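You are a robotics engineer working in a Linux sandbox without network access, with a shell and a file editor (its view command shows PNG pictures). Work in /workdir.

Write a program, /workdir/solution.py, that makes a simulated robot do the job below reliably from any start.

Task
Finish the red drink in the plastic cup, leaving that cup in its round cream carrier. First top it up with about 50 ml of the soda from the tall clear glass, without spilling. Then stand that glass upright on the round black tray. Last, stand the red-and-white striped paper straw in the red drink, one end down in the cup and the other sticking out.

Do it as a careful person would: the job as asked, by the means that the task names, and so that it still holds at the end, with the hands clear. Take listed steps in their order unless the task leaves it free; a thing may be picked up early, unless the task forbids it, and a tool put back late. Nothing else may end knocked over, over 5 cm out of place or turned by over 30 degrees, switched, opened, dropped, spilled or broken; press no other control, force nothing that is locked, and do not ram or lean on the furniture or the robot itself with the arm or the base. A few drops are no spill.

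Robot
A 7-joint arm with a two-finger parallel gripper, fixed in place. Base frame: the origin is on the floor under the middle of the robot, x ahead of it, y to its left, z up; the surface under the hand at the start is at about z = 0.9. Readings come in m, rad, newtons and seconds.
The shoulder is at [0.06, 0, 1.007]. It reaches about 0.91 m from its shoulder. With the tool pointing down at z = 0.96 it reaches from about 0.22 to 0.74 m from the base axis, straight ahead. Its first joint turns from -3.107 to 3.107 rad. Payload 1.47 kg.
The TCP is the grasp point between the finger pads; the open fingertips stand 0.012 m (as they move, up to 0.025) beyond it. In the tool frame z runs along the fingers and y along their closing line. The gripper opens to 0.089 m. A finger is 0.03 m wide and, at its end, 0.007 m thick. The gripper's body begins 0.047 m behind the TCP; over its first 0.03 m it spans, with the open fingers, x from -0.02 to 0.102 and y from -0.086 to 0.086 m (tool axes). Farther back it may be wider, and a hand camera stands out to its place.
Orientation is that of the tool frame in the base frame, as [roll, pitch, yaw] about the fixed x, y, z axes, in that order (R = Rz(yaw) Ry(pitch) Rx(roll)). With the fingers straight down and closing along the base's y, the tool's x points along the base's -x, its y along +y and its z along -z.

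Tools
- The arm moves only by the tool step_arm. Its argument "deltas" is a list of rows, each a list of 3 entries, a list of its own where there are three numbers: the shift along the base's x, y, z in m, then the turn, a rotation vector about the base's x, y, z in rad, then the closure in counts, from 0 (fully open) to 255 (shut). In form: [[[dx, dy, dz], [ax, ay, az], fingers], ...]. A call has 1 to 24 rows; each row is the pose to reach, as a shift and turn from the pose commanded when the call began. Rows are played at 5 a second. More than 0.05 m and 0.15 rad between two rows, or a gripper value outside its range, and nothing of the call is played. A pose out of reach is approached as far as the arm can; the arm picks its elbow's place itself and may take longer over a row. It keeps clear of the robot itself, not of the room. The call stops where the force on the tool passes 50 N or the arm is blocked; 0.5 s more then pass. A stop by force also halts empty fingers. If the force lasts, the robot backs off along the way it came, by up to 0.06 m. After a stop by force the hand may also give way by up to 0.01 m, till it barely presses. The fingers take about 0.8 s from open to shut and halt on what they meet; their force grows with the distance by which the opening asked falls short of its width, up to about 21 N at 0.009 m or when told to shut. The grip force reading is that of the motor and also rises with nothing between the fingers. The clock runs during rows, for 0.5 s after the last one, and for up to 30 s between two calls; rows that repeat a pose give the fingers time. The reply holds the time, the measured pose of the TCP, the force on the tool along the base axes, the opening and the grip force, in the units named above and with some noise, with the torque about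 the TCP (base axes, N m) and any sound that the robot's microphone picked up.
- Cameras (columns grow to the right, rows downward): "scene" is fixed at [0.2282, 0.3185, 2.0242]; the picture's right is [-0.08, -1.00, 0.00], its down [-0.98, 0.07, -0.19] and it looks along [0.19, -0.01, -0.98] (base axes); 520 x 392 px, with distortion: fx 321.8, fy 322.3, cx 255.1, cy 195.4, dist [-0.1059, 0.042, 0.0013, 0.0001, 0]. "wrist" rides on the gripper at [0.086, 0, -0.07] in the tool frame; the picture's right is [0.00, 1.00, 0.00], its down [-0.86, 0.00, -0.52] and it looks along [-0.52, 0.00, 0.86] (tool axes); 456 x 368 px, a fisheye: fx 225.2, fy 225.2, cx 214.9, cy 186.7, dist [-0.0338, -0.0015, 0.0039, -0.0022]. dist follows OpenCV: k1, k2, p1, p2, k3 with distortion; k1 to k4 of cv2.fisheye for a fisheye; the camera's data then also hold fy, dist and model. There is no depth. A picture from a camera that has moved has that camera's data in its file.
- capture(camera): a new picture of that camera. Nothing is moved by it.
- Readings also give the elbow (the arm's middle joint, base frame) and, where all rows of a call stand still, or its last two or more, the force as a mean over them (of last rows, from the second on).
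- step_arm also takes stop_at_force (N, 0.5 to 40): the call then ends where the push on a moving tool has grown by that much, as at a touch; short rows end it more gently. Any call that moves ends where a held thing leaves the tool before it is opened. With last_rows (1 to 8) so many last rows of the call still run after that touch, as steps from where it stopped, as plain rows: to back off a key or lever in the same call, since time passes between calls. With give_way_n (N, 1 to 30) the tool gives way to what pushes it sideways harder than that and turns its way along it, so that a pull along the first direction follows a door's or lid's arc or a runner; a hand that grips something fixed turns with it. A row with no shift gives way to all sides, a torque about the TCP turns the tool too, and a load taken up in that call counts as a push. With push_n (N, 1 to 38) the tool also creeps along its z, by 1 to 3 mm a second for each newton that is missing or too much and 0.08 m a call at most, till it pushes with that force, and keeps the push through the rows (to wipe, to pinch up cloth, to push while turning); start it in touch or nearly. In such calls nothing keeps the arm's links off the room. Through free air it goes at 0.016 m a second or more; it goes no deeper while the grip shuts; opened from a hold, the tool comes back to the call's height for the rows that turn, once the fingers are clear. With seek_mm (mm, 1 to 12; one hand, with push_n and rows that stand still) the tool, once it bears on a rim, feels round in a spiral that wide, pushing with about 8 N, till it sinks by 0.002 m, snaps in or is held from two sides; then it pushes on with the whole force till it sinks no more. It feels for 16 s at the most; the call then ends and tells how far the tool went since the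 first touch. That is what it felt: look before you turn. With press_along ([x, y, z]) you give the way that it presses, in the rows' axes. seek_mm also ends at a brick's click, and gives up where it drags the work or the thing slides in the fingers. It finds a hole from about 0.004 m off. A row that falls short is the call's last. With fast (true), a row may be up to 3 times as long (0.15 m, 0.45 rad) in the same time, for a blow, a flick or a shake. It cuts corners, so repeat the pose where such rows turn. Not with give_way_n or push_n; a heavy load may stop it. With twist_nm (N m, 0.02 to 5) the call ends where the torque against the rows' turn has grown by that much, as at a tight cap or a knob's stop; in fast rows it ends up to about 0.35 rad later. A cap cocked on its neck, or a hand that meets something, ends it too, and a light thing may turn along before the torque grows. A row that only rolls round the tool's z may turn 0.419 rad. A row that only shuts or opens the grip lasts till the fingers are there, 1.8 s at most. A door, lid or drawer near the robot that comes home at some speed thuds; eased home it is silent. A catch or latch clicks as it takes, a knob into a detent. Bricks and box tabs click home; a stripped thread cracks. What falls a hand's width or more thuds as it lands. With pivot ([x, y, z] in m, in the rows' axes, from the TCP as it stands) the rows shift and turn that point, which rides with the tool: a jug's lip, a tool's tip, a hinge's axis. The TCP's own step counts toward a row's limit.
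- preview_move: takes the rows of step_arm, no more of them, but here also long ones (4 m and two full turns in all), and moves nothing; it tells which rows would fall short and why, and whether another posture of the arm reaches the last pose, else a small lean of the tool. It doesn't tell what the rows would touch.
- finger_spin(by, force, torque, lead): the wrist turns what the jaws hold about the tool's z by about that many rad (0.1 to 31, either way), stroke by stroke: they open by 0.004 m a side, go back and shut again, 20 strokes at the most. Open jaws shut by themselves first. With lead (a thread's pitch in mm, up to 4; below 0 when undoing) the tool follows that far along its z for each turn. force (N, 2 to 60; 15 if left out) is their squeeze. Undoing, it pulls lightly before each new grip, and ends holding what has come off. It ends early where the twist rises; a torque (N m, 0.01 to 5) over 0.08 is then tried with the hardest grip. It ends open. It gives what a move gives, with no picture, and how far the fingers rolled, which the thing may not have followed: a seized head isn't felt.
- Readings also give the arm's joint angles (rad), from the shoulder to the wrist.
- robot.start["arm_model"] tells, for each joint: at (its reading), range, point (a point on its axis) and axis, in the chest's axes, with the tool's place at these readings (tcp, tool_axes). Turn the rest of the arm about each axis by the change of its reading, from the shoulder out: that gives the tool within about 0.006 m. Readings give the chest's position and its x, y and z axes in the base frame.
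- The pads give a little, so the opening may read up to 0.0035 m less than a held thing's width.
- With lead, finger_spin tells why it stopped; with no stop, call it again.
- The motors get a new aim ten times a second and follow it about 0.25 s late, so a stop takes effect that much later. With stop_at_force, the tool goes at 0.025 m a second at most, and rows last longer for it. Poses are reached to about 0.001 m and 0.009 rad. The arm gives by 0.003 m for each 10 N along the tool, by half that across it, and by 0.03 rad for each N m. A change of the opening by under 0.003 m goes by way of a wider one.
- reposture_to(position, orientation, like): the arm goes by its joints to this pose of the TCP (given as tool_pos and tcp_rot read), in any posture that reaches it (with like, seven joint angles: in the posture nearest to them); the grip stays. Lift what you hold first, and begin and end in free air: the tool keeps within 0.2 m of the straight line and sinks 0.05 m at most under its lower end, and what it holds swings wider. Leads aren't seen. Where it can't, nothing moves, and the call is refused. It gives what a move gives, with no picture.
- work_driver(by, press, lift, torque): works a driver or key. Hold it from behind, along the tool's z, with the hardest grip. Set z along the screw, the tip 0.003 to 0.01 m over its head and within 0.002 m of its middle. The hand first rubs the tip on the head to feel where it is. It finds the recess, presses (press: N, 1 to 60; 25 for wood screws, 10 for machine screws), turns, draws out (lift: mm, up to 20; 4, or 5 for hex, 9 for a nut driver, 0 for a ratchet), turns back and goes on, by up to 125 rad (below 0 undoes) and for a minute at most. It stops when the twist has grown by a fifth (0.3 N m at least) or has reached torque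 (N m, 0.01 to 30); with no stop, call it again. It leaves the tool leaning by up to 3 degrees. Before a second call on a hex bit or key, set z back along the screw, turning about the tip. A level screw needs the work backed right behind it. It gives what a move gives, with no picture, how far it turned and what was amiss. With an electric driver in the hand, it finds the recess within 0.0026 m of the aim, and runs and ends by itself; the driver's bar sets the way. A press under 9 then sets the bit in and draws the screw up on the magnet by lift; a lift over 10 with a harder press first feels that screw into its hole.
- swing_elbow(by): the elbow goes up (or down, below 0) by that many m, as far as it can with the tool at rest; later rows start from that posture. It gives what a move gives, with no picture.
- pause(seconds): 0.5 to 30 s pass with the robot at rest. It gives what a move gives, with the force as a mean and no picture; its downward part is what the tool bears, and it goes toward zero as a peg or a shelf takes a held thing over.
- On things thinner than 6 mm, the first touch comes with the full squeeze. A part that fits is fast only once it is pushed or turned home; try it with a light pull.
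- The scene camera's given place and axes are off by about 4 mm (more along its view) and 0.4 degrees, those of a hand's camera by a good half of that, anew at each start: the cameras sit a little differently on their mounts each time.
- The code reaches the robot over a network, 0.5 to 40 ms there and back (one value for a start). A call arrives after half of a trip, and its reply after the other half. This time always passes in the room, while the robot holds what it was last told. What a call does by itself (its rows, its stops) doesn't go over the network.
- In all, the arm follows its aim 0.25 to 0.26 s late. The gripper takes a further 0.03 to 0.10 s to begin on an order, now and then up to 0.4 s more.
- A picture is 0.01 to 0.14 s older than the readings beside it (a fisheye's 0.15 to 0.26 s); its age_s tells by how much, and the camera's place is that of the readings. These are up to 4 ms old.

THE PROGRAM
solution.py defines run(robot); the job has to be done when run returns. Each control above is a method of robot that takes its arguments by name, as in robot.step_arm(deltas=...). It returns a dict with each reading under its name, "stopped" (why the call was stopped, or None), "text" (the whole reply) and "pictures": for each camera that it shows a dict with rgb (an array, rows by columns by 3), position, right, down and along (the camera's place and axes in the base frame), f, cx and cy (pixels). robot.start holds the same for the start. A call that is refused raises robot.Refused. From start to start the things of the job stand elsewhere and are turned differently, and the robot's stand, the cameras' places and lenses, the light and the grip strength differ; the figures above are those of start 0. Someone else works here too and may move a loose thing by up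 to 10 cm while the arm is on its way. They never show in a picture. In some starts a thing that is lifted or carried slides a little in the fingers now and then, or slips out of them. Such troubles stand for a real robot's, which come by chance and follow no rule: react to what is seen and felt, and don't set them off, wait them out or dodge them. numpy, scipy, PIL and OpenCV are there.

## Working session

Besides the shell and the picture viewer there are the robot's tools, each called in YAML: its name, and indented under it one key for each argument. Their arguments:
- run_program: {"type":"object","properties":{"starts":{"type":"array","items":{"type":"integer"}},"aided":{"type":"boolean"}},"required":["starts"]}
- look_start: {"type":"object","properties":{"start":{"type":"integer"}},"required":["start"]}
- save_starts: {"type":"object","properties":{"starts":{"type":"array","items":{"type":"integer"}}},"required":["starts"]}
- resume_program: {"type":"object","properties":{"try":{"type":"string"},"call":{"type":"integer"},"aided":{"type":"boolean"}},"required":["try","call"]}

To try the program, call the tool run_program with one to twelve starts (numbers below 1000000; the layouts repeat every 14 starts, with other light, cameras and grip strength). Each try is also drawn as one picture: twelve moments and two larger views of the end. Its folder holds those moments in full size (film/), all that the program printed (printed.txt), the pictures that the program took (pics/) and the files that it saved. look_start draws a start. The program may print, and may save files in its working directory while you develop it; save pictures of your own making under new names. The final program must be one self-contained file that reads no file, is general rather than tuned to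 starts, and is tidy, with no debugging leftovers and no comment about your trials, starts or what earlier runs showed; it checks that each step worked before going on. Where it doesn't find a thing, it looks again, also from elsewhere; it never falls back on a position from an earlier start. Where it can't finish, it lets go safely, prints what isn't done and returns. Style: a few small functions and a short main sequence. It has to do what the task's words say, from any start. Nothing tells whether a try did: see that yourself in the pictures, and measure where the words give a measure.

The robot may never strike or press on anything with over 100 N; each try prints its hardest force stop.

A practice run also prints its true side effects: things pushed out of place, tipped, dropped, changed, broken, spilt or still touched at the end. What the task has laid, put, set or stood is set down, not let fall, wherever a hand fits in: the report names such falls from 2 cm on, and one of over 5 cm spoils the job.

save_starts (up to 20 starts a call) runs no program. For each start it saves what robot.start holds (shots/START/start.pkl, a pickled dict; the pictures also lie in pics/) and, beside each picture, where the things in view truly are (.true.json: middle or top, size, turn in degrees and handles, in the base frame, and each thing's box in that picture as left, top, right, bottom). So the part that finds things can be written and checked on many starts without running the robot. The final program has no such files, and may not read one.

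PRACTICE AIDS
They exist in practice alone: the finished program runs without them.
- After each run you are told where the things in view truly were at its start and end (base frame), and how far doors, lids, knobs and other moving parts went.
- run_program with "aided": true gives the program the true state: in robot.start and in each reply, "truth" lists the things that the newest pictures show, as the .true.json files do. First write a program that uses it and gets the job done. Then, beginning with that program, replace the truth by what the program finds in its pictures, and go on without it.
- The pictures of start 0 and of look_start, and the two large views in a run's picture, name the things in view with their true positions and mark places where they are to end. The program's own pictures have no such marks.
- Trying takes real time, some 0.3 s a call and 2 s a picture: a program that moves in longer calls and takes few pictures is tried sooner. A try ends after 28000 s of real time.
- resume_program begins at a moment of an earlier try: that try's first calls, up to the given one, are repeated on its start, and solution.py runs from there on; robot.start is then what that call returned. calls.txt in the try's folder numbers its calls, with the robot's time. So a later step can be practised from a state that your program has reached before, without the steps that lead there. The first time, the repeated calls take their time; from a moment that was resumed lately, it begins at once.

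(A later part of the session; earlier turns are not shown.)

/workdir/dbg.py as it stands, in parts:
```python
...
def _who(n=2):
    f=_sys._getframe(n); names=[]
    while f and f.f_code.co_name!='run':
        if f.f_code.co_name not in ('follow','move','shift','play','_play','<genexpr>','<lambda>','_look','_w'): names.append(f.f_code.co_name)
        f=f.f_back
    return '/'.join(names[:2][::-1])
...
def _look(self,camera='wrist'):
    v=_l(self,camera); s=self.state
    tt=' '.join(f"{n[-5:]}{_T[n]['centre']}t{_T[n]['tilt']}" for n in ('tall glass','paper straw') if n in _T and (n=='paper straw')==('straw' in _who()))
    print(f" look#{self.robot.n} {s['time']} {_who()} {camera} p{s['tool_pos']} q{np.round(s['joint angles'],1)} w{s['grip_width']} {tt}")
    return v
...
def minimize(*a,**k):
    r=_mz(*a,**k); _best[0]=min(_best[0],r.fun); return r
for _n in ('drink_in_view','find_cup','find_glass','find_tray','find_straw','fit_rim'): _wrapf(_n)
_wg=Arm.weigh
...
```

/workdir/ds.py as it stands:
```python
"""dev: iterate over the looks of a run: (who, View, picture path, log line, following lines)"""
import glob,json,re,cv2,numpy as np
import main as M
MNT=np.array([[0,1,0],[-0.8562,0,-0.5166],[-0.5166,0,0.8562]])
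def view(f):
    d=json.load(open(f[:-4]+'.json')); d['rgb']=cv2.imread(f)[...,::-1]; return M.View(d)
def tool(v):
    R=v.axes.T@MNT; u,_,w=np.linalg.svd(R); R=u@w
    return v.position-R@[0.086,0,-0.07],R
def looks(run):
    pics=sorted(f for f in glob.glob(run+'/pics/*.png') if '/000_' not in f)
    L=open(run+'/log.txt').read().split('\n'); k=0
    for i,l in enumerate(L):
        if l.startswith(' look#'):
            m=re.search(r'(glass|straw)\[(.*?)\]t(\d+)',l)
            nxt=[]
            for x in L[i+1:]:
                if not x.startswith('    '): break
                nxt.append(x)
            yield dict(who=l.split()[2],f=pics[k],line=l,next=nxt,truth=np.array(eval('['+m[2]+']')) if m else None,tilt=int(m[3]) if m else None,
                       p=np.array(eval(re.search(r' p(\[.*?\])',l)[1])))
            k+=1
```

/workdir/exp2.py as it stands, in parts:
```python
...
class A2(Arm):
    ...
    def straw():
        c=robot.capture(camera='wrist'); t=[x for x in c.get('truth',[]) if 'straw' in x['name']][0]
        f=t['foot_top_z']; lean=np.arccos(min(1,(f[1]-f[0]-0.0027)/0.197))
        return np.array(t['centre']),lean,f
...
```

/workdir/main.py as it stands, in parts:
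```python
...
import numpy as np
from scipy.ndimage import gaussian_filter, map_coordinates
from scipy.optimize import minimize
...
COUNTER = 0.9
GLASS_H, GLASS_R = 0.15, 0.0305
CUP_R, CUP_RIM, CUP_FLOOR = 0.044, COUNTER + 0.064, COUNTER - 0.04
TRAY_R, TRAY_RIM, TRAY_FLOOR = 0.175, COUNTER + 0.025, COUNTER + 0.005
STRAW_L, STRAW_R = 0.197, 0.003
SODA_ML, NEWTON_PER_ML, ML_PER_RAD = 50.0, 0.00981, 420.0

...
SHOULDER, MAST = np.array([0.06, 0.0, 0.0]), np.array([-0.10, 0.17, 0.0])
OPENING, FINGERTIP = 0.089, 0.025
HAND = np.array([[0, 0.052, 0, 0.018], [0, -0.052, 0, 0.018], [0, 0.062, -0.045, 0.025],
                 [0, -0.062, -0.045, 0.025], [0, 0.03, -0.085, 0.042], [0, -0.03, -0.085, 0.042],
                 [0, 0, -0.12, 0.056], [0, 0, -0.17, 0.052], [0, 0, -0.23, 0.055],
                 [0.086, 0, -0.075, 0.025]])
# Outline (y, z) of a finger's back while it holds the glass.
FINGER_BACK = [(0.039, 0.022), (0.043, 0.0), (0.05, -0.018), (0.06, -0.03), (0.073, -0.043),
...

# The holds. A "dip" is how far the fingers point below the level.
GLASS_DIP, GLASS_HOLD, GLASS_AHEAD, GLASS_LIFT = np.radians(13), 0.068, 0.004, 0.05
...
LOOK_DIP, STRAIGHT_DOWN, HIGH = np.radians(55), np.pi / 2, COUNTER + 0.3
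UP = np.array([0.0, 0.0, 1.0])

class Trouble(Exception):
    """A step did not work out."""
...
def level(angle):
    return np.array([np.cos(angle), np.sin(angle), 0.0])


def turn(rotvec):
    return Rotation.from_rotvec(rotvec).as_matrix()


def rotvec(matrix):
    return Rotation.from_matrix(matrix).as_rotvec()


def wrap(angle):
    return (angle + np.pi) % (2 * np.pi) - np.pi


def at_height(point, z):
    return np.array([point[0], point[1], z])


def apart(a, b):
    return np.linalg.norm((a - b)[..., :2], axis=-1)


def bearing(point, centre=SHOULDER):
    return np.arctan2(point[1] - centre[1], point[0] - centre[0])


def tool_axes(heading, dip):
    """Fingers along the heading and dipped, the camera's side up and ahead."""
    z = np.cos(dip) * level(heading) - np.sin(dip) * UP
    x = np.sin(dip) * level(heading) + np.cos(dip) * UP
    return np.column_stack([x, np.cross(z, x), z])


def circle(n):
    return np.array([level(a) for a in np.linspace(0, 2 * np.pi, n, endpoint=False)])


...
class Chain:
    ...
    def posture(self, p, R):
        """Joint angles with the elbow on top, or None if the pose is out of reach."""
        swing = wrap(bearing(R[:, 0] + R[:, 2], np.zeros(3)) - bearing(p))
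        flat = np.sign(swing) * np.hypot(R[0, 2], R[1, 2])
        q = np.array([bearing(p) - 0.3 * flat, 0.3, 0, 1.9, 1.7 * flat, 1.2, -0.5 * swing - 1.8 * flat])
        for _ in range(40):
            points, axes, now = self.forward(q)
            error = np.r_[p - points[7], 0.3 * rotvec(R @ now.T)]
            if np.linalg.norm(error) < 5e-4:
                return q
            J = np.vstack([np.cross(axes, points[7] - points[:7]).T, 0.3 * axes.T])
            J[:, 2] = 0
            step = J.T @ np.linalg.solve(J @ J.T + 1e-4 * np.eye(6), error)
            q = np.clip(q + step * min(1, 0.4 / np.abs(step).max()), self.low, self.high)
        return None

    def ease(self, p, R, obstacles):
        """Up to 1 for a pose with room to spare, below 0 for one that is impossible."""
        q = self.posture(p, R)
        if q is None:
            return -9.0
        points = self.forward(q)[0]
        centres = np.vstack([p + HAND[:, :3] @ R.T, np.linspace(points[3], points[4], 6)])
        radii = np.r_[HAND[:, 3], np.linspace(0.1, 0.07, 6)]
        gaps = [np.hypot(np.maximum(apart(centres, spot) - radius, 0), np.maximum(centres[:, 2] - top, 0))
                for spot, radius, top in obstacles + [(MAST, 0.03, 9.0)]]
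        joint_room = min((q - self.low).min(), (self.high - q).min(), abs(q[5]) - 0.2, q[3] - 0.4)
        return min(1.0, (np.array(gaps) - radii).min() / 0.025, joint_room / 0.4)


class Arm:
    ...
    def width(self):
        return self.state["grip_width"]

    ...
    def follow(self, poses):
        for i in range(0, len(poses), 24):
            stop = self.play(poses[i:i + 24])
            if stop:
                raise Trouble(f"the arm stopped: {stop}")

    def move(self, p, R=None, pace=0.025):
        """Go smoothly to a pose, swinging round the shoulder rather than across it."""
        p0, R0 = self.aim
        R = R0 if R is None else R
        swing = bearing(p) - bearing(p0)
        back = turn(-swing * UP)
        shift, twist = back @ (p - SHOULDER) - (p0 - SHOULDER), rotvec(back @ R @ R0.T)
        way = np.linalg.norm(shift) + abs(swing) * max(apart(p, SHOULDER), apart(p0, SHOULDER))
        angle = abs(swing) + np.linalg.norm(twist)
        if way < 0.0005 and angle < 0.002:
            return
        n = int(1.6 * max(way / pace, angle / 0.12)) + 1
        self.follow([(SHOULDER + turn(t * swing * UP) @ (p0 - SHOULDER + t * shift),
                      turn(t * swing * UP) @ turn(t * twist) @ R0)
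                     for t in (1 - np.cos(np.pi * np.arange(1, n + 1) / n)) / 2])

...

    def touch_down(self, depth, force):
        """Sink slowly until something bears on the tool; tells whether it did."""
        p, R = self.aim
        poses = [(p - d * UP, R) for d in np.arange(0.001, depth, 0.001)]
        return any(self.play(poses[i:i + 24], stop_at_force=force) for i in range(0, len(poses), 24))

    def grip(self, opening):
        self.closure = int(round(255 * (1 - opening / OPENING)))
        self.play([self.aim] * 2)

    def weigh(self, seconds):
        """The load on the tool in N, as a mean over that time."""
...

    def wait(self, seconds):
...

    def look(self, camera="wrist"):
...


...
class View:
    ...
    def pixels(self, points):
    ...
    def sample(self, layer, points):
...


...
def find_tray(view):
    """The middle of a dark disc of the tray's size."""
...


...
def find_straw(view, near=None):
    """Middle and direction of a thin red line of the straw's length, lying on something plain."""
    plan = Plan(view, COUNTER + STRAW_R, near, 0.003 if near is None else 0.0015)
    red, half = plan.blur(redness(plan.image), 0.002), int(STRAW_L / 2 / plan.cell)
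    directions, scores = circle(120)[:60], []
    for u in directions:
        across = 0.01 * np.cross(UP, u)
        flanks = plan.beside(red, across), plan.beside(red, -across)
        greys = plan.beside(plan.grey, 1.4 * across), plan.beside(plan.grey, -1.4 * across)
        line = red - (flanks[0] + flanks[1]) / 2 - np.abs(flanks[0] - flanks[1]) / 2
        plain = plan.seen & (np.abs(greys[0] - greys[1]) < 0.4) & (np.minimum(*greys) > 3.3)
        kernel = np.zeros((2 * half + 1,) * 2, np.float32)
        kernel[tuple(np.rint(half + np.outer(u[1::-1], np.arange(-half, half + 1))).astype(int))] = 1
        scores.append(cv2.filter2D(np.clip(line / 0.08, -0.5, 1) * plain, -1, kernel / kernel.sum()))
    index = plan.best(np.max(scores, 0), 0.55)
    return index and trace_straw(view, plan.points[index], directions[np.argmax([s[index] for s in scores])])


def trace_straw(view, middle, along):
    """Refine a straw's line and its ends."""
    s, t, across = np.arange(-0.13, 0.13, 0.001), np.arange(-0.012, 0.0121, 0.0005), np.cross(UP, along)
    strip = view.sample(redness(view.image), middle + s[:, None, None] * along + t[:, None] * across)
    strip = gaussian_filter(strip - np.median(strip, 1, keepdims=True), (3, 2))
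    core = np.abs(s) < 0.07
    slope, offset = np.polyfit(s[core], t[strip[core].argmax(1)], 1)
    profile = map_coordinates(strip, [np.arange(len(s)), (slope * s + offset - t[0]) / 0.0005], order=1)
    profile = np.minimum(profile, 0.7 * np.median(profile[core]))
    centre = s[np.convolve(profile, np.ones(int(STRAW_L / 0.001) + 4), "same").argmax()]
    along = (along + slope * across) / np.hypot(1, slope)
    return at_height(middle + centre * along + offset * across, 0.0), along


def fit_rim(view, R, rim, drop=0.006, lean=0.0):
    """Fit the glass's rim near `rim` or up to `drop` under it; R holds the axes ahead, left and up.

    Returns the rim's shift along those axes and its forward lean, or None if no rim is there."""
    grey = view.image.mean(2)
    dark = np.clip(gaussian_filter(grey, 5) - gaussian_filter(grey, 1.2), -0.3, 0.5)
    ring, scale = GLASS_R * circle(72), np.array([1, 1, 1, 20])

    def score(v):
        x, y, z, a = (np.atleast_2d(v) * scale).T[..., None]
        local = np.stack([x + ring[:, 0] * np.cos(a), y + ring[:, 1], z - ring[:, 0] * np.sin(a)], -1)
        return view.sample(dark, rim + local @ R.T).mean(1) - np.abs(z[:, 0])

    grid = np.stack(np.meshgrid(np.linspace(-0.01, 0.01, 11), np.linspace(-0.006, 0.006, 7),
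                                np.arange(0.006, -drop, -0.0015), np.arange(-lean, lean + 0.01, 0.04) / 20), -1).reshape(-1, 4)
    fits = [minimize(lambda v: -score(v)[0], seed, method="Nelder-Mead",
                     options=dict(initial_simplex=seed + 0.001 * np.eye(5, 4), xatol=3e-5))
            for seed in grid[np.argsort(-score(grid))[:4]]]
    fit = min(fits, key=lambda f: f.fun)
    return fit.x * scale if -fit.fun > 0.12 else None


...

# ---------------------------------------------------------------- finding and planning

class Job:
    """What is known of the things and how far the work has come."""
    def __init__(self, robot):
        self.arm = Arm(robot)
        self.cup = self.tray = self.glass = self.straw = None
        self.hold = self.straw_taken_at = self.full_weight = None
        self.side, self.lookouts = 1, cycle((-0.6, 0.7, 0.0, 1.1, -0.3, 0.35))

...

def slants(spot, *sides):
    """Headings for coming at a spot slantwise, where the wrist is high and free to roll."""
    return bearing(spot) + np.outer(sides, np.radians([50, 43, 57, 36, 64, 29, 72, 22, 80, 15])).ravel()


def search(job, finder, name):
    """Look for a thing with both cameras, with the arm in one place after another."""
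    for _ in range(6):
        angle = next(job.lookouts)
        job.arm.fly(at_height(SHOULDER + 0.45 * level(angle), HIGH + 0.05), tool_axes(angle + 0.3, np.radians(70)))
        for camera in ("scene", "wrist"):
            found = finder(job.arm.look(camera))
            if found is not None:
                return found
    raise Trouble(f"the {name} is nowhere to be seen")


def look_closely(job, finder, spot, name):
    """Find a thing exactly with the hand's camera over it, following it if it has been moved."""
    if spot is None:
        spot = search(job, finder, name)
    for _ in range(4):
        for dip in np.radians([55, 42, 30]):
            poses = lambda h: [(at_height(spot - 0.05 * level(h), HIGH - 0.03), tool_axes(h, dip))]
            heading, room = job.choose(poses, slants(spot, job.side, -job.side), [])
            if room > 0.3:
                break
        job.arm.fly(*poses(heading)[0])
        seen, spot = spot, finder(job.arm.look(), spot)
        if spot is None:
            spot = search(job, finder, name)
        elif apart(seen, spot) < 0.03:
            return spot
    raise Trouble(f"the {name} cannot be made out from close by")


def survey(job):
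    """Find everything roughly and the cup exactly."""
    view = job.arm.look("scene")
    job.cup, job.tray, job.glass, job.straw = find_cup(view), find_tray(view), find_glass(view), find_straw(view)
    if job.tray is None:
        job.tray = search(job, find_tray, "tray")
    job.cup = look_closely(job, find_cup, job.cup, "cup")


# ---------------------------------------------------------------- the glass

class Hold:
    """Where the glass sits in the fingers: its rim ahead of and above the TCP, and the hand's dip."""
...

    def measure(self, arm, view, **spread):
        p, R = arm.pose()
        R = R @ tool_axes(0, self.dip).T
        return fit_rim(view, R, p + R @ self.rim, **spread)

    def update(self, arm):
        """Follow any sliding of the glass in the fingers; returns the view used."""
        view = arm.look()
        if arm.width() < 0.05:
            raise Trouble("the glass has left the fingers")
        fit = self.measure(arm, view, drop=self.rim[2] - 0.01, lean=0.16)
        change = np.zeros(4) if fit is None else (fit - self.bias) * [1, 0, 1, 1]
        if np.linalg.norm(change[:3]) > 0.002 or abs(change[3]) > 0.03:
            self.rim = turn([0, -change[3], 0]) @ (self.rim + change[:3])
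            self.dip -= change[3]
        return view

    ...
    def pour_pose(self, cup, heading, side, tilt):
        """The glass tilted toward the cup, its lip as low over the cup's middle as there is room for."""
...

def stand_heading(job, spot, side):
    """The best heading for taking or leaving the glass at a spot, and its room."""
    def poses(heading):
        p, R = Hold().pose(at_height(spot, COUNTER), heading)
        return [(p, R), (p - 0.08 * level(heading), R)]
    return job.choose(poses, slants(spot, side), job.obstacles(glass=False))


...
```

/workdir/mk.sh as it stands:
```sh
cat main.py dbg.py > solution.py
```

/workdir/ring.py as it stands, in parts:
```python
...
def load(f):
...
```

```bash
cd /workdir && cp main.py main_v1.py && python3 - <<'EOF'
s=open('main.py').read()
def rep(a,b,cnt=1):
    global s
    assert s.count(a)>=1,a
    s=s.replace(a,b,cnt)
def cut(a,b,new):
    """replace from the start of a up to (not including) b"""
    global s
    i=s.index(a); j=s.index(b,i); s=s[:i]+new+s[j:]

rep("from scipy.ndimage import gaussian_filter, map_coordinates","from scipy.ndimage import gaussian_filter, gaussian_filter1d, map_coordinates")
rep("STRAW_L, STRAW_R = 0.197, 0.003\nSODA_ML, NEWTON_PER_ML, ML_PER_RAD = 50.0, 0.00981, 420.0",
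    "STRAW_L, STRAW_R, STRIPE = 0.197, 0.003, 0.009\nSODA_ML, NEWTON_PER_ML, ML_PER_RAD = 50.0, 0.00981, 550.0")
rep("# Outline (y, z) of a finger's back","NARROW_HAND = np.vstack([HAND[:4] * [1, 0.6, 1, 1], HAND[4:]])\n# Outline (y, z) of a finger's back")
rep("OPENING, FINGERTIP = 0.089, 0.025","OPENING = 0.089")
cut("# The holds.","UP = np.array","""# The holds. A "dip" is how far the fingers point below the level; the "stub" is the straw's short end.
GLASS_DIP, GLASS_HOLD, GLASS_AHEAD, GLASS_LIFT = np.radians(13), 0.068, 0.004, 0.035
STRAW_STUB, STRAW_DEPTH, STANDING, LYING = 0.04, 0.022, np.radians(26), np.pi / 2
HIGH = COUNTER + 0.27
""")
rep("""def circle(n):""","""def grid(*axes):
    return np.stack(np.meshgrid(*axes), -1).reshape(-1, len(axes))


def circle(n):""")
rep("def ease(self, p, R, obstacles):","""def within_reach(self, p, R):
        \"\"\"The point itself, or drawn in toward the shoulder as far as need be.\"\"\"
        for point in p - np.outer(np.arange(0, 0.2, 0.02), level(bearing(p))):
            q = self.posture(point, R)
            if q is not None and q[3] > 0.3:
                return point
        return p

    def ease(self, p, R, obstacles, hand):""")
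rep("p + HAND[:, :3] @ R.T","p + hand[:, :3] @ R.T"); rep("np.r_[HAND[:, 3],","np.r_[hand[:, 3],")
cut("    def move(self, p, R=None","    def touch_down",'''    def way(self, p, R, pace=0.025):
        """A smooth way to a pose that swings round the shoulder rather than across it."""
        p0, R0 = self.aim
        swing = bearing(p) - bearing(p0)
        back = turn(-swing * UP)
        shift, twist = back @ (p - SHOULDER) - (p0 - SHOULDER), rotvec(back @ R @ R0.T)
        length = np.linalg.norm(shift) + abs(swing) * max(apart(p, SHOULDER), apart(p0, SHOULDER))
        n = int(np.ceil(1.6 * max(length / pace, (abs(swing) + np.linalg.norm(twist)) / 0.12) - 0.01))
        return [(SHOULDER + turn(t * swing * UP) @ (p0 - SHOULDER + t * shift),
                 turn(t * swing * UP) @ turn(t * twist) @ R0)
                for t in (1 - np.cos(np.linspace(0, np.pi, n + 1))) / 2]

    def move(self, p, R, pace=0.025):
        self.follow(self.way(p, R, pace)[1:])

    def shift(self, by, pace=0.015):
        self.move(self.aim[0] + by, self.aim[1], pace)

    def rise(self, z):
        p, R = self.aim
        if p[2] < z - 0.005:
            self.move(self.chain.within_reach(at_height(p, z), R), R)

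    def fly(self, p, R):
        """With an empty hand: pass high over everything, take the planned posture and come down."""
        self.rise(HIGH)
        over = self.chain.within_reach(at_height(p, max(p[2], HIGH)), R)
        q = self.chain.posture(over, R)
        if q is None:
            raise Trouble("a pose is out of reach")
        if np.abs(q - self.state["joint angles"]).max() > 0.6:
            with suppress(self.robot.Refused):
                angles = Rotation.from_matrix(R).as_euler("xyz")
                self.state = self.robot.reposture_to(position=over.tolist(), orientation=angles.tolist(),
                                                     like=q.tolist())
                self.aim = self.pose()
        self.move(over, R)
        self.move(p, R)

''')
rep('"""Middle and direction of a thin red line of the straw\'s length, lying on something plain."""',
    '"""Middle and direction (x, y, angle) of a thin red line of the straw\'s length on something plain."""')
rep("""    along = (along + slope * across) / np.hypot(1, slope)
    return at_height(middle + centre * along + offset * across, 0.0), along
""","""    x, y, _ = middle + centre * along + (slope * centre + offset) * across
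    return np.array([x, y, np.arctan2(along[1], along[0]) + slope])
""")
cut("def fit_rim(","# ---------------------------------------------------------------- finding and planning",'''def rim_in_view(view, rim):
    """Whether a thin dark ring runs where the rim of the standing glass should be."""
    grey, u, steps = gaussian_filter(view.image.mean(2), 0.8), circle(72), np.arange(-0.009, 0.0091, 0.001)
    points = rim + grid(steps, steps, [-0.003, 0, 0.003])[:, None] + GLASS_R * u
    across = np.cross(np.cross(UP, u), points - view.position)
    across *= 0.003 / np.linalg.norm(across, axis=-1, keepdims=True)
    flank = np.minimum(view.sample(grey, points + across), view.sample(grey, points - across))
    score = np.clip((flank - view.sample(grey, points)) / 0.15, -0.5, 1).mean(1).max()
    return score > 0.3


def fit_rim(view, R, rim, drop, lean):
    """Fit the rim of the glass in the fingers, up to `drop` under `rim`; R: axes ahead, left and up.

    Returns the rim's shift along those axes and its forward lean, or None if no rim is there."""
    grey = view.image.mean(2)
    dark = np.clip(gaussian_filter(grey, 5) - gaussian_filter(grey, 1.2), -0.3, 0.5)
    ring, scale = GLASS_R * circle(72), np.array([1, 1, 1, 20])

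    def score(v):
        x, y, z, a = (np.atleast_2d(v) * scale).T[..., None]
        local = np.stack([x + ring[:, 0] * np.cos(a), y + ring[:, 1], z - ring[:, 0] * np.sin(a)], -1)
        return view.sample(dark, rim + local @ R.T).mean(1) - np.abs(z[:, 0])

    seeds = grid(np.linspace(-0.01, 0.01, 11), np.linspace(-0.006, 0.006, 7), np.arange(0.006, -drop, -0.0015),
                 np.arange(-lean, lean + 0.01, 0.04) / 20)
    fits = [minimize(lambda v: -score(v)[0], seed, method="Nelder-Mead", bounds=np.c_[seed - 0.004, seed + 0.004],
                     options=dict(initial_simplex=seed + 0.001 * np.eye(5, 4), xatol=3e-5))
            for seed in seeds[np.argsort(-score(seeds))[:4]]]
    fit = min(fits, key=lambda f: f.fun)
    return fit.x * scale if -fit.fun > 0.12 else None


def drink_in_view(view, cup):
    """Whether the red drink lies where the cup is taken to be."""
    points = at_height(cup, CUP_RIM - 0.027) + 0.018 * circle(24)
    points = points[np.linalg.norm(view.pixels(points) - view.centre, axis=1) < 0.9 * view.focal[0]]
    return len(points) == 0 or np.mean(view.sample(view.image[..., 0] - view.image[..., 1], points) > 0.4) > 0.6


def stripes(view, origins, directions, s, leeway):
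    """Of many lines, the one with the most evenly spaced red stripes: its index, their strength and their end."""
    red = view.sample(view.image[..., 0] - view.image[..., 1], origins[:, None] + s[:, None] * directions[:, None])
    waves = np.clip(red - gaussian_filter1d(red, 0.004 / (s[1] - s[0])), -0.3, 0.3)
    carriers = np.exp(2j * np.pi * s[:, None] / (STRIPE * np.arange(1 - leeway, 1 + leeway, 0.01)))
    spectra = waves @ carriers / len(s)
    line, k = np.unravel_index(np.abs(spectra).argmax(), spectra.shape)
    strength = abs(spectra[line, k])
    match = waves[line] * np.real(carriers[:, k] / spectra[line, k]) * strength
    return line, strength, s[np.cumsum(match - 0.06).argmax()]


def fit_straw(view, p, R):
    """Side offset, angle and stub of a straw that runs between the fingertips of that pose, or None."""
    sides, angles = grid(np.arange(-0.012, 0.0121, 0.001), np.radians(np.arange(-60, 46, 1.5))).T
    origins = p + STRAW_DEPTH * R[:, 2] + np.outer(sides, R[:, 1])
    directions = np.outer(np.cos(angles), R[:, 0]) - np.outer(np.sin(angles), R[:, 2])
    line, strength, end = stripes(view, origins, directions, np.arange(-0.1, 0.075, 0.0005), 0.25)
    return (sides[line], angles[line], end) if strength > 0.03 else None


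def straw_in_cup(view, cup):
    """Whether a striped straw rises out of the cup at its rim, to whichever side."""
    places, turns, leans = grid(np.radians(np.arange(0, 360, 3)), np.radians(np.arange(-24, 25, 6)),
                                np.radians([18, 24, 30, 36])).T
    origins = at_height(cup, CUP_RIM) + (CUP_R - 0.008) * level(places)
    directions = np.sin(leans)[:, None] * level(places + turns) + np.outer(np.cos(leans), UP)
    return stripes(view, origins, directions, np.arange(0, 0.072, 0.001), 0.1)[1] > 0.06


''')
rep("return np.array([np.cos(angle), np.sin(angle), 0.0])","return np.stack([np.cos(angle), np.sin(angle), np.zeros_like(angle)], -1)")
rep("return np.array([level(a) for a in np.linspace(0, 2 * np.pi, n, endpoint=False)])","return level(np.linspace(0, 2 * np.pi, n, endpoint=False))")
cut("        self.hold = self.straw_taken_at","def slants",'''        self.hold = self.full_weight = self.pinch = self.straw_home = None
        self.side, self.lookouts = 1, cycle((-0.6, 0.7, 0.0, 1.1, -0.3, 0.35))

    def obstacles(self, *names):
        """Upright cylinders: middle, radius and top."""
        things = dict(cup=(self.cup, CUP_R, CUP_RIM), tray=(self.tray, TRAY_R, TRAY_RIM),
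                      glass=(self.glass, GLASS_R + 0.003, TRAY_FLOOR + GLASS_H))
        return [things[name] for name in names]

    def choose(self, poses_for, headings, obstacles, hand=HAND):
        """The heading whose poses have most room, earlier ones preferred, and that room."""
        things = self.obstacles(*obstacles)
        rooms = [min(self.arm.chain.ease(p, R, things, hand) for p, R in poses_for(h)) for h in headings]
        best = int(np.argmax(np.array(rooms) - 0.01 * np.arange(len(rooms))))
        return headings[best], rooms[best]

    def highest_on_way(self, p, R, margin, obstacles):
        """The top of the highest thing that the TCP passes within that margin on its way to a pose."""
        way = np.array([point for point, _ in self.arm.way(p, R)])
        return max([COUNTER] + [top for spot, radius, top in self.obstacles(*obstacles)
                                if apart(way, spot).min() < radius + margin])


''')
rep("HIGH + 0.05), tool_axes(angle","HIGH + 0.08), tool_axes(angle")
rep("[(at_height(spot - 0.05 * level(h), HIGH - 0.03), tool_axes(h, dip))]","[(at_height(spot - 0.05 * level(h), HIGH), tool_axes(h, dip))]")
rep('''"""Find everything roughly and the cup exactly."""''','''"""Find roughly where the things are."""''')
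rep('''    job.cup = look_closely(job, find_cup, job.cup, "cup")


# ---------------------------------------------------------------- the glass''','''

# ---------------------------------------------------------------- the glass''')
rep('''    def measure(self, arm, view, **spread):''','''    def measure(self, arm, view, drop=0.006, lean=0.0):''')
rep("p + R @ self.rim, **spread)","p + R @ self.rim, drop, lean)")
rep("if np.linalg.norm(change[:3]) > 0.002 or abs(change[3]) > 0.03:","if np.linalg.norm(change[:3]) > 0.003 or abs(change[3]) > 0.04:")
i=s.index("def stand_heading")
s=s[:i]+'''def stand_off(heading):
    return -0.15 * level(heading) + 0.06 * UP


def stand_heading(job, spot, side):
    """The best heading for taking or leaving the glass at a spot, and its room."""
    def poses(heading):
        p, R = Hold().pose(at_height(spot, COUNTER), heading)
        return [(p + share * stand_off(heading), R) for share in (0, 0.5, 1)]
    return job.choose(poses, slants(spot, side), ["cup", "tray"])


def pour_heading(job, side):
    poses = lambda heading: [Hold().pour_pose(job.cup, heading, side, tilt) for tilt in (0, 1.45)]
    return job.choose(poses, slants(job.cup, side), ["tray"])


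def choose_side(job):
    """The hand keeps to one side of the glass from taking it to leaving it."""
    def room(side):
        plans = stand_heading(job, job.glass, side), pour_heading(job, side), stand_heading(job, job.tray, side)
        return min(room for _, room in plans)
    job.side = 1 if room(1) > room(-1) - 0.2 else -1


def glass_stands(job, p, R, floor):
    """Whether the glass stands upright in its place, seen from that pose or else from higher up."""
    for lift in (0.0, 0.09):
        job.arm.move(p + lift * UP, R)
        if rim_in_view(job.arm.look(), at_height(job.glass, floor + GLASS_H)):
            return True
    return False


def take_glass(job):
    """Close in on the glass by short steps, looking before each, then grip and lift it."""
    arm, hold = job.arm, Hold()
    job.glass = look_closely(job, find_glass, job.glass, "glass")
    choose_side(job)
    heading, room = stand_heading(job, job.glass, job.side)
    if room < 0:
        raise Trouble("there is no room for the hand at the glass")
    p, R = hold.pose(at_height(job.glass, COUNTER), heading)
    arm.fly(p + stand_off(heading), R)
    for share in (1.0, 0.8, 0.6, 0.42, 0.24):
        if not glass_stands(job, p + share * stand_off(heading), R, COUNTER):
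            raise Trouble("the glass has been moved")
    arm.move(p, R, pace=0.012)
    arm.grip(0)
    hold.bias = hold.measure(arm, arm.look())
    if hold.bias is None or np.abs(hold.bias[:2]).max() > 0.01 or not 0.055 < arm.width() < 0.068:
        raise Trouble("the glass is not gripped well")
    job.hold = hold
    arm.shift(GLASS_LIFT * UP, pace=0.01)
    hold.update(arm)
    if arm.weigh(1) < 1.5:
        raise Trouble("the glass has not come up with the hand")


def carry_glass(job, spot, heading):
    """Carry the glass upright to a spot, a little above whatever lies on the way."""
    arm, hold = job.arm, job.hold
    height = job.highest_on_way(*hold.pose(spot, heading), 0.055, ["cup", "tray"]) + GLASS_LIFT
    p, R = hold.pose(at_height(spot, height), heading)
    arm.rise(p[2])
    arm.move(at_height(p, arm.aim[0][2]), R)
    hold.update(arm)


def set_glass_down(job, spot, floor):
    """Stand the held glass at a spot and draw the hand away; tells whether it stays upright."""
    arm, hold = job.arm, job.hold
    heading = stand_heading(job, spot, job.side)[0]
    carry_glass(job, spot, heading)
    arm.move(*hold.pose(at_height(spot, floor + 0.015), heading), pace=0.008)
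    if not arm.touch_down(0.04, 3.0):
        raise Trouble("the glass finds nothing to stand on")
    arm.grip(OPENING)
    job.hold, job.glass = None, spot
    arm.shift(0.55 * stand_off(heading))
    return glass_stands(job, *arm.aim, floor)


class Pour:
    """Tilts the held glass over the cup and tells by its weight how much has run out."""

    def __init__(self, job):
        self.job, self.heading, self.tilt = job, pour_heading(job, job.side)[0], 0.0

    def pose(self, tilt):
        return self.job.hold.pour_pose(self.job.cup, self.heading, self.job.side, tilt)

    def tilt_to(self, goal, step):
        angles = np.linspace(self.tilt, goal, int(abs(goal - self.tilt) / step) + 2)
        self.job.arm.move(*self.pose(self.tilt), pace=0.002)
        self.tilt = goal
        self.job.arm.follow([self.pose(angle) for angle in angles[1:]])

    def tilt_on(self, by):
        """Tilt a little more, too slowly to slosh, if the glass still sits well."""
        hold = self.job.hold
        hold.update(self.job.arm)
        if hold.rim[2] < 0.038 or abs(hold.dip - GLASS_DIP) > 0.25:
            raise Trouble("the glass has slid too far to pour from")
        if self.tilt > 1.6:
            raise Trouble("no more soda comes out")
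        self.tilt_to(self.tilt + by, 0.004)

    def poured(self, seconds):
        return (self.job.full_weight - self.job.arm.weigh(seconds)) / NEWTON_PER_ML

    def run(self, before):
        """Feel for the tilt at which the soda starts to run, then close in on the amount."""
        self.job.hold.update(self.job.arm)
        self.tilt_to(np.radians(55), 0.05)
        if not drink_in_view(self.job.hold.update(self.job.arm), self.job.cup):
            raise Trouble("the cup is not under the glass")
        enough = min(before + 12, SODA_ML - 5)
        while self.poured(6) < enough or self.poured(20) < enough:
            self.tilt_on(np.radians(2.5 if before < 10 else 1.0))
        while (missing := SODA_ML - self.poured(90)) > 5:
            self.tilt_on((missing - 1 if missing > 12 else 4) / ML_PER_RAD)
            self.job.arm.wait(6)


def top_up(job):
    arm = job.arm
    job.cup = look_closely(job, find_cup, job.cup, "cup")
    take_glass(job)
    pour = Pour(job)
    carry_glass(job, pour.pose(0)[0], pour.heading)
    arm.move(*pour.pose(0), pace=0.01)
    if job.full_weight is None:
        job.full_weight, poured = arm.weigh(120), 0.0
    else:
        poured = pour.poured(90)
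    if poured < SODA_ML - 7:
        try:
            pour.run(poured)
        finally:
            pour.tilt_to(0.0, 0.05)
        job.hold.update(arm)
        poured = pour.poured(60)
    print(f"about {poured:.0f} ml of soda poured")
    if poured < SODA_ML - 11:
        raise Trouble("too little soda has come out")


def glass_to_tray(job):
    arm = job.arm
    if job.hold is None:
        take_glass(job)
    for _ in range(4):
        seen = find_tray(arm.look("scene"))
        job.tray = job.tray if seen is None else seen
        if apart(arm.aim[0], job.tray) < 0.03:
            break
        carry_glass(job, job.tray, stand_heading(job, job.tray, job.side)[0])
    if not set_glass_down(job, job.tray, TRAY_FLOOR):
        raise Trouble("the glass is not seen upright on the tray")


# ---------------------------------------------------------------- the straw

def straw_pose(middle, heading, lean, angle=0.0, stub=STRAW_STUB):
    """The tool's pose that has the straw's middle there and its stub leaning toward the heading."""
    R = tool_axes(heading, lean + angle)
    return middle + (STRAW_L / 2 - stub) * tool_axes(heading, lean)[:, 0] - STRAW_DEPTH * R[:, 2], R


def plan_pinch(job, middle):
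    """Heading and angle for a pinch near an end of the straw, with the fingers as upright as the reach allows."""
    ends = sorted(job.straw[2] + np.array([0, np.pi]), key=lambda h: abs(wrap(h - bearing(middle))))
    for obstacles in (["cup", "glass", "tray"], ["cup", "glass"]):
        for angle in np.radians([0, 15, -15, 30, -30]):
            poses = lambda h: [straw_pose(middle + lift * UP, h, LYING, angle) for lift in (0, 0.04)]
            heading, room = job.choose(poses, ends, obstacles, NARROW_HAND)
            if room > 0.1:
                return heading, angle
    raise Trouble("there is no room for the hand at the straw")


def check_pinch(job):
    """Measure how the straw sits in the fingers, and insist that it sits square."""
    arm = job.arm
    fit = fit_straw(arm.look(), *arm.pose())
    if not 0.003 < arm.width() < 0.01:
        raise Trouble("the straw is not in the fingers")
    job.pinch = fit[1:] if fit else job.pinch
    if abs(job.pinch[0]) > np.radians(11) or abs(job.pinch[1] - STRAW_STUB) > 0.022:
        raise Trouble("the straw does not sit square in the fingers")


def take_straw(job):
    arm = job.arm
    job.straw = look_closely(job, find_straw, job.straw, "straw")
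    middle = at_height(job.straw, COUNTER + STRAW_R)
    heading, angle = plan_pinch(job, middle)
    p, R = straw_pose(middle, heading, LYING, angle)
    arm.grip(0.03)
    arm.fly(p + 0.04 * UP, R)
    fit = fit_straw(arm.look(), p, R)
    if fit is None or abs(fit[2] - STRAW_STUB) > 0.02:
        raise Trouble("the straw has been moved")
    arm.shift(fit[0] * R[:, 1])
    if not arm.touch_down(0.05, 3.0):
        raise Trouble("the fingers do not find the counter")
    arm.shift(0.001 * UP)
    arm.grip(0.001)
    job.pinch, job.straw_home = (angle, STRAW_STUB), job.straw_home or (middle, heading)
    arm.shift(0.04 * UP, pace=0.01)
    check_pinch(job)


def carry_straw(job, middle, heading):
    """Carry the straw level and low, so that it falls softly if it slips, but over all that is in the way."""
    arm = job.arm
    p, R = straw_pose(middle, heading, LYING, *job.pinch)
    height = max(job.highest_on_way(p, R, 0.19, ["glass"]), CUP_RIM) + 0.055
    arm.rise(height)
    here, axes = arm.aim
    slants_ = wrap(np.array([bearing(axes[:, 1], np.zeros(3)) - np.pi / 2 - bearing(here), heading - bearing(p)]))
    halfway = at_height(arm.way(p, R)[len(arm.way(p, R)) // 2][0], max(height, here[2]))
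    R_half = tool_axes(bearing(halfway) + slants_.mean(), LYING + job.pinch[0])
    arm.move(arm.chain.within_reach(halfway, R_half), R_half)
    arm.move(at_height(p, height), R)


def lay_straw_back(job):
    middle, heading = job.straw_home
    carry_straw(job, middle, heading)
    job.arm.move(*straw_pose(middle + 0.03 * UP, heading, LYING, *job.pinch))
    job.arm.touch_down(0.045, 3.0)
    job.arm.grip(0.03)
    job.straw = middle


def standing_pose(job, heading, out, pinch=()):
    """The straw aslant in the cup with its end just off the bottom, or drawn `out` along itself."""
    end = at_height(job.cup - 0.016 * level(heading), CUP_FLOOR + 0.007)
    return straw_pose(end + (STRAW_L / 2 + out) * tool_axes(heading, STANDING)[:, 0], heading, STANDING, *pinch)


def straw_stands(job, heading):
    job.arm.fly(at_height(job.cup - 0.06 * level(heading), COUNTER + 0.19), tool_axes(heading, np.radians(30)))
    return straw_in_cup(job.arm.look(), job.cup)


def straw_to_cup(job):
    arm = job.arm
    job.cup = look_closely(job, find_cup, job.cup, "cup")
    poses = lambda h: [standing_pose(job, h, out) for out in (0, 0.135)]
    heading = job.choose(poses, slants(job.cup, 1, -1), ["tray", "glass"])[0]
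    if job.straw_home and straw_stands(job, heading):
        return
    take_straw(job)
    carry_straw(job, job.cup - 0.18 * level(bearing(job.cup)), heading)
    for out, pace in ((0.135, 0.02), (0.12, 0.01), (0.0, 0.01)):
        check_pinch(job)
        arm.move(*standing_pose(job, heading, out, job.pinch), pace)
    check_pinch(job)
    arm.grip(0.03)
    job.pinch, job.straw = None, job.cup
    arm.shift(-0.06 * arm.aim[1][:, 2])
    if not straw_stands(job, heading):
        raise Trouble("the straw does not stand in the cup")
    arm.rise(HIGH)


# ---------------------------------------------------------------- the sequence

def let_go(job):
    """Put whatever is in the hand back where it came from, and lift the hand clear."""
    arm = job.arm
    if job.hold and arm.width() > 0.05:
        set_glass_down(job, job.glass, COUNTER)
    elif job.pinch and arm.width() > 0.003:
        if apart(arm.aim[0], job.cup) < 0.08:
            arm.rise(COUNTER + 0.24)
        lay_straw_back(job)
    elif job.pinch:
        job.straw = arm.aim[0]
    elif arm.width() > 0.04:
        arm.grip(OPENING)
    job.hold = job.pinch = None
    arm.rise(HIGH)
    arm.grip(OPENING)


def attempt(job, step):
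    """Do a step, starting it afresh after trouble; tells whether it worked."""
    for _ in range(8):
        try:
            step(job)
            return True
        except (Trouble, job.arm.robot.Refused) as trouble:
            print(f"{step.__name__}: {trouble}")
            with suppress(Trouble, job.arm.robot.Refused):
                let_go(job)
    return False


def run(robot):
    job = Job(robot)
    steps = [(survey, "find the things"), (top_up, "top up the drink"),
             (glass_to_tray, "stand the glass on the tray"), (straw_to_cup, "stand the straw in the drink")]
    for i, (step, _) in enumerate(steps):
        if not attempt(job, step):
            print("not done:", "; ".join(what for _, what in steps[i:]))
            return
    print("done")
'''
open('main.py','w').write(s)
EOF
cat > t5.py <<'EOF'
from ds import *
import main as M,time
from main import *
_s=M.stripes
def st(*a):
    r=_s(*a); last[:]=r; return r
last=[]; M.stripes=st
for s in (1,3,4,5,6):
  for d in looks(f'runs/010_start{s}'):
    if 'straw' in d['who'] and 'hover' not in d['who']:
        v=view(d['f']); p,R=tool(v); t=time.time()
        if d['who']=='attempt/straw_to_cup':
            cup={3:[0.706,0.132,0],4:[0.545,-0.408,0],5:[0.545,-0.408,0],6:[0.744,0.098,0]}[s]
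            r=straw_in_cup(v,np.array(cup)); print(s,d['who'],r,'%.3f'%last[1]); continue
        if d['who']=='straw_to_cup/take_straw': p=at_height(p,0.925)
        r=fit_straw(v,p,R); tr=(d['truth']-p)@R
        print(s,d['who'][-12:],'z%.2f'%d['p'][2],r and '%.1f %.1f %.1f'%(r[0]*1000,np.degrees(r[1]),r[2]*1000),'%.3f'%last[1],'true stub %.1f y %.1f z %.1f'%(tr[0]*1000+98.5,tr[1]*1000,tr[2]*1000),'%.1fs'%(time.time()-t))
EOF
time python3 t5.py
```

```text
1 p/take_straw z0.98 None 0.001 true stub 102.2 y -36.5 z 21.9 0.4s
1 p/take_straw z0.97 -1.0 0.0 41.0 0.110 true stub 39.0 y 0.2 z 22.0 0.4s
1 p/take_straw z0.93 0.0 0.0 42.0 0.104 true stub 40.0 y 0.9 z 22.0 0.5s
1 /check_straw z0.96 1.0 0.0 43.0 0.084 true stub 40.2 y 0.5 z 23.2 0.5s
1 /check_straw z1.12 0.0 0.0 42.0 0.088 true stub 40.6 y 1.2 z 23.3 0.3s
3 p/take_straw z0.97 1.0 0.0 39.5 0.107 true stub 39.9 y 1.4 z 22.0 0.2s
3 p/take_straw z0.93 -2.0 0.0 38.0 0.106 true stub 39.9 y -0.5 z 22.0 0.4s
3 /check_straw z0.97 -1.0 0.0 39.0 0.093 true stub 39.9 y -0.5 z 22.8 0.4s
3 /check_straw z1.12 -1.0 0.0 39.0 0.098 true stub 40.2 y -0.2 z 22.7 0.4s
3 /check_straw z1.14 -1.0 0.0 39.0 0.086 true stub 40.5 y -0.3 z 24.2 0.4s
3 /check_straw z1.02 -1.0 1.5 39.5 0.085 true stub 41.2 y 0.2 z 23.5 0.3s
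3 attempt/straw_to_cup False 0.036
4 p/take_straw z0.97 None 0.002 true stub 92.4 y 72.7 z 21.7 0.2s
4 p/take_straw z0.98 -1.0 1.5 43.0 0.117 true stub 36.6 y 2.8 z 22.2 0.2s
4 p/take_straw z0.93 -2.0 0.0 43.5 0.113 true stub 38.0 y 0.0 z 22.2 0.3s
4 /check_straw z0.97 -2.0 0.0 44.0 0.102 true stub 38.3 y -0.2 z 22.9 0.3s
4 /check_straw z1.12 -2.0 0.0 44.0 0.104 true stub 38.7 y 0.2 z 23.3 0.3s
4 /check_straw z1.14 -2.0 1.5 45.0 0.097 true stub 38.6 y -0.6 z 24.5 0.3s
4 /check_straw z1.02 -2.0 0.0 44.0 0.094 true stub 37.9 y -0.4 z 24.0 0.3s
4 attempt/straw_to_cup True 0.170
5 p/take_straw z0.97 0.0 0.0 40.0 0.089 true stub 42.7 y 0.9 z 22.1 0.3s
5 p/take_straw z0.93 -1.0 0.0 40.0 0.083 true stub 42.4 y 0.4 z 22.1 0.3s
5 /check_straw z0.97 -1.0 0.0 40.5 0.072 true stub 42.1 y -0.1 z 22.7 0.3s
5 /check_straw z1.12 -1.0 0.0 40.5 0.082 true stub 42.5 y -0.2 z 22.5 0.3s
5 /check_straw z1.14 -1.0 1.5 41.5 0.066 true stub 41.6 y -0.2 z 23.5 0.3s
5 /check_straw z1.02 -2.0 1.5 41.0 0.068 true stub 42.3 y -0.1 z 23.9 0.2s
5 attempt/straw_to_cup True 0.129
6 p/take_straw z0.97 0.0 0.0 39.0 0.096 true stub 37.0 y 2.5 z 21.8 0.3s
6 p/take_straw z0.93 -3.0 0.0 37.5 0.095 true stub 37.5 y -0.3 z 21.8 0.3s
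6 /check_straw z0.97 -3.0 0.0 38.0 0.073 true stub 37.6 y -0.9 z 22.1 0.3s
6 /check_straw z1.12 -3.0 0.0 38.0 0.096 true stub 38.4 y -0.7 z 22.9 0.3s
6 /check_straw z1.14 -3.0 0.0 38.0 0.077 true stub 38.4 y -0.4 z 23.4 0.3s
6 /check_straw z1.02 -3.0 1.5 39.0 0.075 true stub 39.1 y 0.0 z 23.6 0.3s
6 attempt/straw_to_cup True 0.149
real	0m12.481s
user	0m14.236s
sys	0m1.616s
```

```bash
cd /workdir && python3 - <<'EOF'
s=open('main.py').read()
def rep(a,b,cnt=1):
    global s
    assert s.count(a)>=1,a
    s=s.replace(a,b,cnt)
def cut(a,b,new):
    global s
    i=s.index(a); j=s.index(b,i); s=s[:i]+new+s[j:]
rep('''def bearing(point, centre=SHOULDER):
    return np.arctan2(point[1] - centre[1], point[0] - centre[0])
''','''def bearing(point):
    return np.arctan2(point[1] - SHOULDER[1], point[0] - SHOULDER[0])


def slant(p, R):
    """How far the hand's heading is turned from straight away from the shoulder."""
    x, y, _ = R[:, 0] + R[:, 2]
    return wrap(np.arctan2(y, x) - bearing(p))
''')
rep("swing = wrap(bearing(R[:, 0] + R[:, 2], np.zeros(3)) - bearing(p))","swing = slant(p, R)")
cut("def carry_straw","def standing_pose",'''def carry_straw(job, middle, heading):
    """Carry the straw level and low, so that it falls softly if it slips, but over all that is in the way."""
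    arm = job.arm
    p, R = straw_pose(middle, heading, LYING, *job.pinch)
    height = max(job.highest_on_way(p, R, 0.19, ["glass"]), CUP_RIM) + 0.055
    arm.rise(height)
    way = arm.way(p, R)
    halfway = at_height(way[len(way) // 2][0], height)
    half_turned = tool_axes(bearing(halfway) + (slant(*arm.aim) + slant(p, R)) / 2, LYING + job.pinch[0])
    arm.move(arm.chain.within_reach(halfway, half_turned), half_turned)
    arm.move(at_height(p, height), R)


def lay_straw_back(job):
    middle, heading = job.straw_home
    poses = lambda h: [straw_pose(middle + 0.03 * UP, h, LYING, *job.pinch)]
    heading = job.choose(poses, [heading, heading + np.pi], ["cup", "glass", "tray"], NARROW_HAND)[0]
    carry_straw(job, middle, heading)
    job.arm.move(*poses(heading)[0])
    job.arm.touch_down(0.045, 3.0)
    job.arm.grip(0.03)
    job.straw = middle


''')
rep('''    return straw_in_cup(job.arm.look(), job.cup)
''','''    view = job.arm.look()
    job.arm.rise(HIGH)
    return straw_in_cup(view, job.cup)
''')
rep('''    arm.shift(-0.06 * arm.aim[1][:, 2])
    if not straw_stands(job, heading):
        raise Trouble("the straw does not stand in the cup")
    arm.rise(HIGH)
''','''    arm.shift(-0.06 * arm.aim[1][:, 2])
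    arm.grip(OPENING)
    if not straw_stands(job, heading):
        raise Trouble("the straw does not stand in the cup")
''')
open('main.py','w').write(s)

d=open('dbg.py').read()
d=d.replace("('drink_in_view','find_cup','find_glass','find_tray','find_straw','fit_rim')","('drink_in_view','find_cup','find_glass','find_tray','find_straw','fit_rim','stripes','fit_straw','plan_pinch')")
d=d.replace("if n in _T and (n=='paper straw')==('straw' in _who()))","if n in _T)")
open('dbg.py','w').write(d)
open('mk.sh','w').write('''sed 's/^    return score > 0.3$/    print("    rim %.2f" % score); return score > 0.3/' main.py | cat - dbg.py "$@" > solution.py\n''')
EOF
cat > t1.py <<'EOF'
from main import *
import pickle,json,time,types,glob
np.set_printoptions(precision=2,suppress=True,linewidth=200)
def mkjob(s):
    d=pickle.load(open(f'shots/{s}/start.pkl','rb')); job=Job(types.SimpleNamespace(start=d))
    f=[x for x in glob.glob(f'shots/{s}/**/*.true.json',recursive=True) if 'scene' in x][0]
    T={t['name']:t for t in json.load(open(f))['things']}
    g=lambda n:at_height(T[n].get('centre',T[n].get('top')),0)
    job.cup,job.glass,job.tray=g('red cup'),g('tall glass'),g('tray'); job.straw=at_height(g('paper straw'),np.radians(T['paper straw']['yaw']))
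    return job
if __name__=='__main__':
  for s in range(14):
    job=mkjob(s); t0=time.time(); out=[]
    for side in (1,-1):
        for (h,r),spot in ((stand_heading(job,job.glass,side),job.glass),(pour_heading(job,side),job.cup),(stand_heading(job,job.tray,side),job.tray)):
            out.append('%4.0f:%5.2f'%(np.degrees(h-bearing(spot)),r))
    job.glass=job.tray; m=at_height(job.straw,0.903)
    h,a=plan_pinch(job,m)
    h2,r2=job.choose(lambda h: [standing_pose(job, h, out) for out in (0, 0.135)], slants(job.cup, 1, -1), ["tray", "glass"])
    st=straw_pose(at_height(job.cup-0.18*level(bearing(job.cup)),0.997),h2,LYING)
    print(s,*out,'| pinch %4.0f %2.0f | cup %3.0f %.2f stage %.2f'%(np.degrees(wrap(h-bearing(m))),np.degrees(a),np.degrees(h2-bearing(job.cup)),r2,job.arm.chain.ease(*st,[],HAND)),'%.1f'%(time.time()-t0))
EOF
time python3 t1.py
```

```text
0   50: 1.00   50: 1.00   50: 1.00  -50: 1.00  -50: 1.00  -22: 1.00 | pinch  -47  0 | cup  50 1.00 stage 1.00 1.1
1   50: 1.00   50: 1.00   50: 1.00  -50: 1.00  -50: 1.00  -36: 1.00 | pinch   90  0 | cup  50 1.00 stage 1.00 1.2
2   50: 1.00   50: 1.00   50: 1.00  -50: 1.00  -50: 1.00  -29: 1.00 | pinch   73  0 | cup  50 1.00 stage 1.00 1.1
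3   50: 1.00   50: 1.00   50: 1.00  -50: 1.00  -50: 1.00  -22: 1.00 | pinch  -81  0 | cup  50 1.00 stage 1.00 1.2
4   50: 1.00   50: 1.00   50: 1.00  -50: 1.00  -50: 1.00  -50: 1.00 | pinch   71  0 | cup  50 1.00 stage 1.00 2.0
5   50: 1.00   50: 1.00   50: 1.00  -50: 1.00  -50: 1.00  -72: 1.00 | pinch   81  0 | cup  50 1.00 stage 1.00 1.7
6   50: 1.00   50: 1.00   50: 1.00  -50: 1.00  -50: 1.00  -50: 1.00 | pinch  -79  0 | cup  50 1.00 stage 1.00 1.1
7   50: 1.00   50: 1.00   50: 1.00  -50: 1.00  -50: 1.00  -29: 1.00 | pinch  -64  0 | cup  50 1.00 stage 1.00 1.1
8   50: 1.00   50: 1.00   50: 1.00  -50: 1.00  -50: 1.00  -22: 1.00 | pinch  -33  0 | cup  50 1.00 stage 1.00 0.9
9   50: 1.00   50: 1.00   50: 1.00  -50: 1.00  -50: 1.00  -22:-1.55 | pinch   23  0 | cup  50 1.00 stage 1.00 1.0
10   50: 1.00   50: 1.00   50: 1.00  -50: 1.00  -50: 1.00  -50: 1.00 | pinch   84  0 | cup  50 1.00 stage 1.00 1.0
11   43: 1.00   50: 1.00   50: 1.00  -50: 1.00  -50: 1.00  -22:-1.06 | pinch   58  0 | cup  50 1.00 stage 1.00 1.3
12   50: 1.00   50: 1.00   50: 1.00  -50: 1.00  -50: 1.00  -29: 1.00 | pinch   24  0 | cup  50 1.00 stage 1.00 1.1
13   50: 1.00   50: 1.00   50: 1.00  -50: 1.00  -50: 1.00  -22:-1.43 | pinch   18  0 | cup  50 1.00 stage 1.00 1.6
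real	0m19.059s
user	0m18.817s
sys	0m0.128s
```

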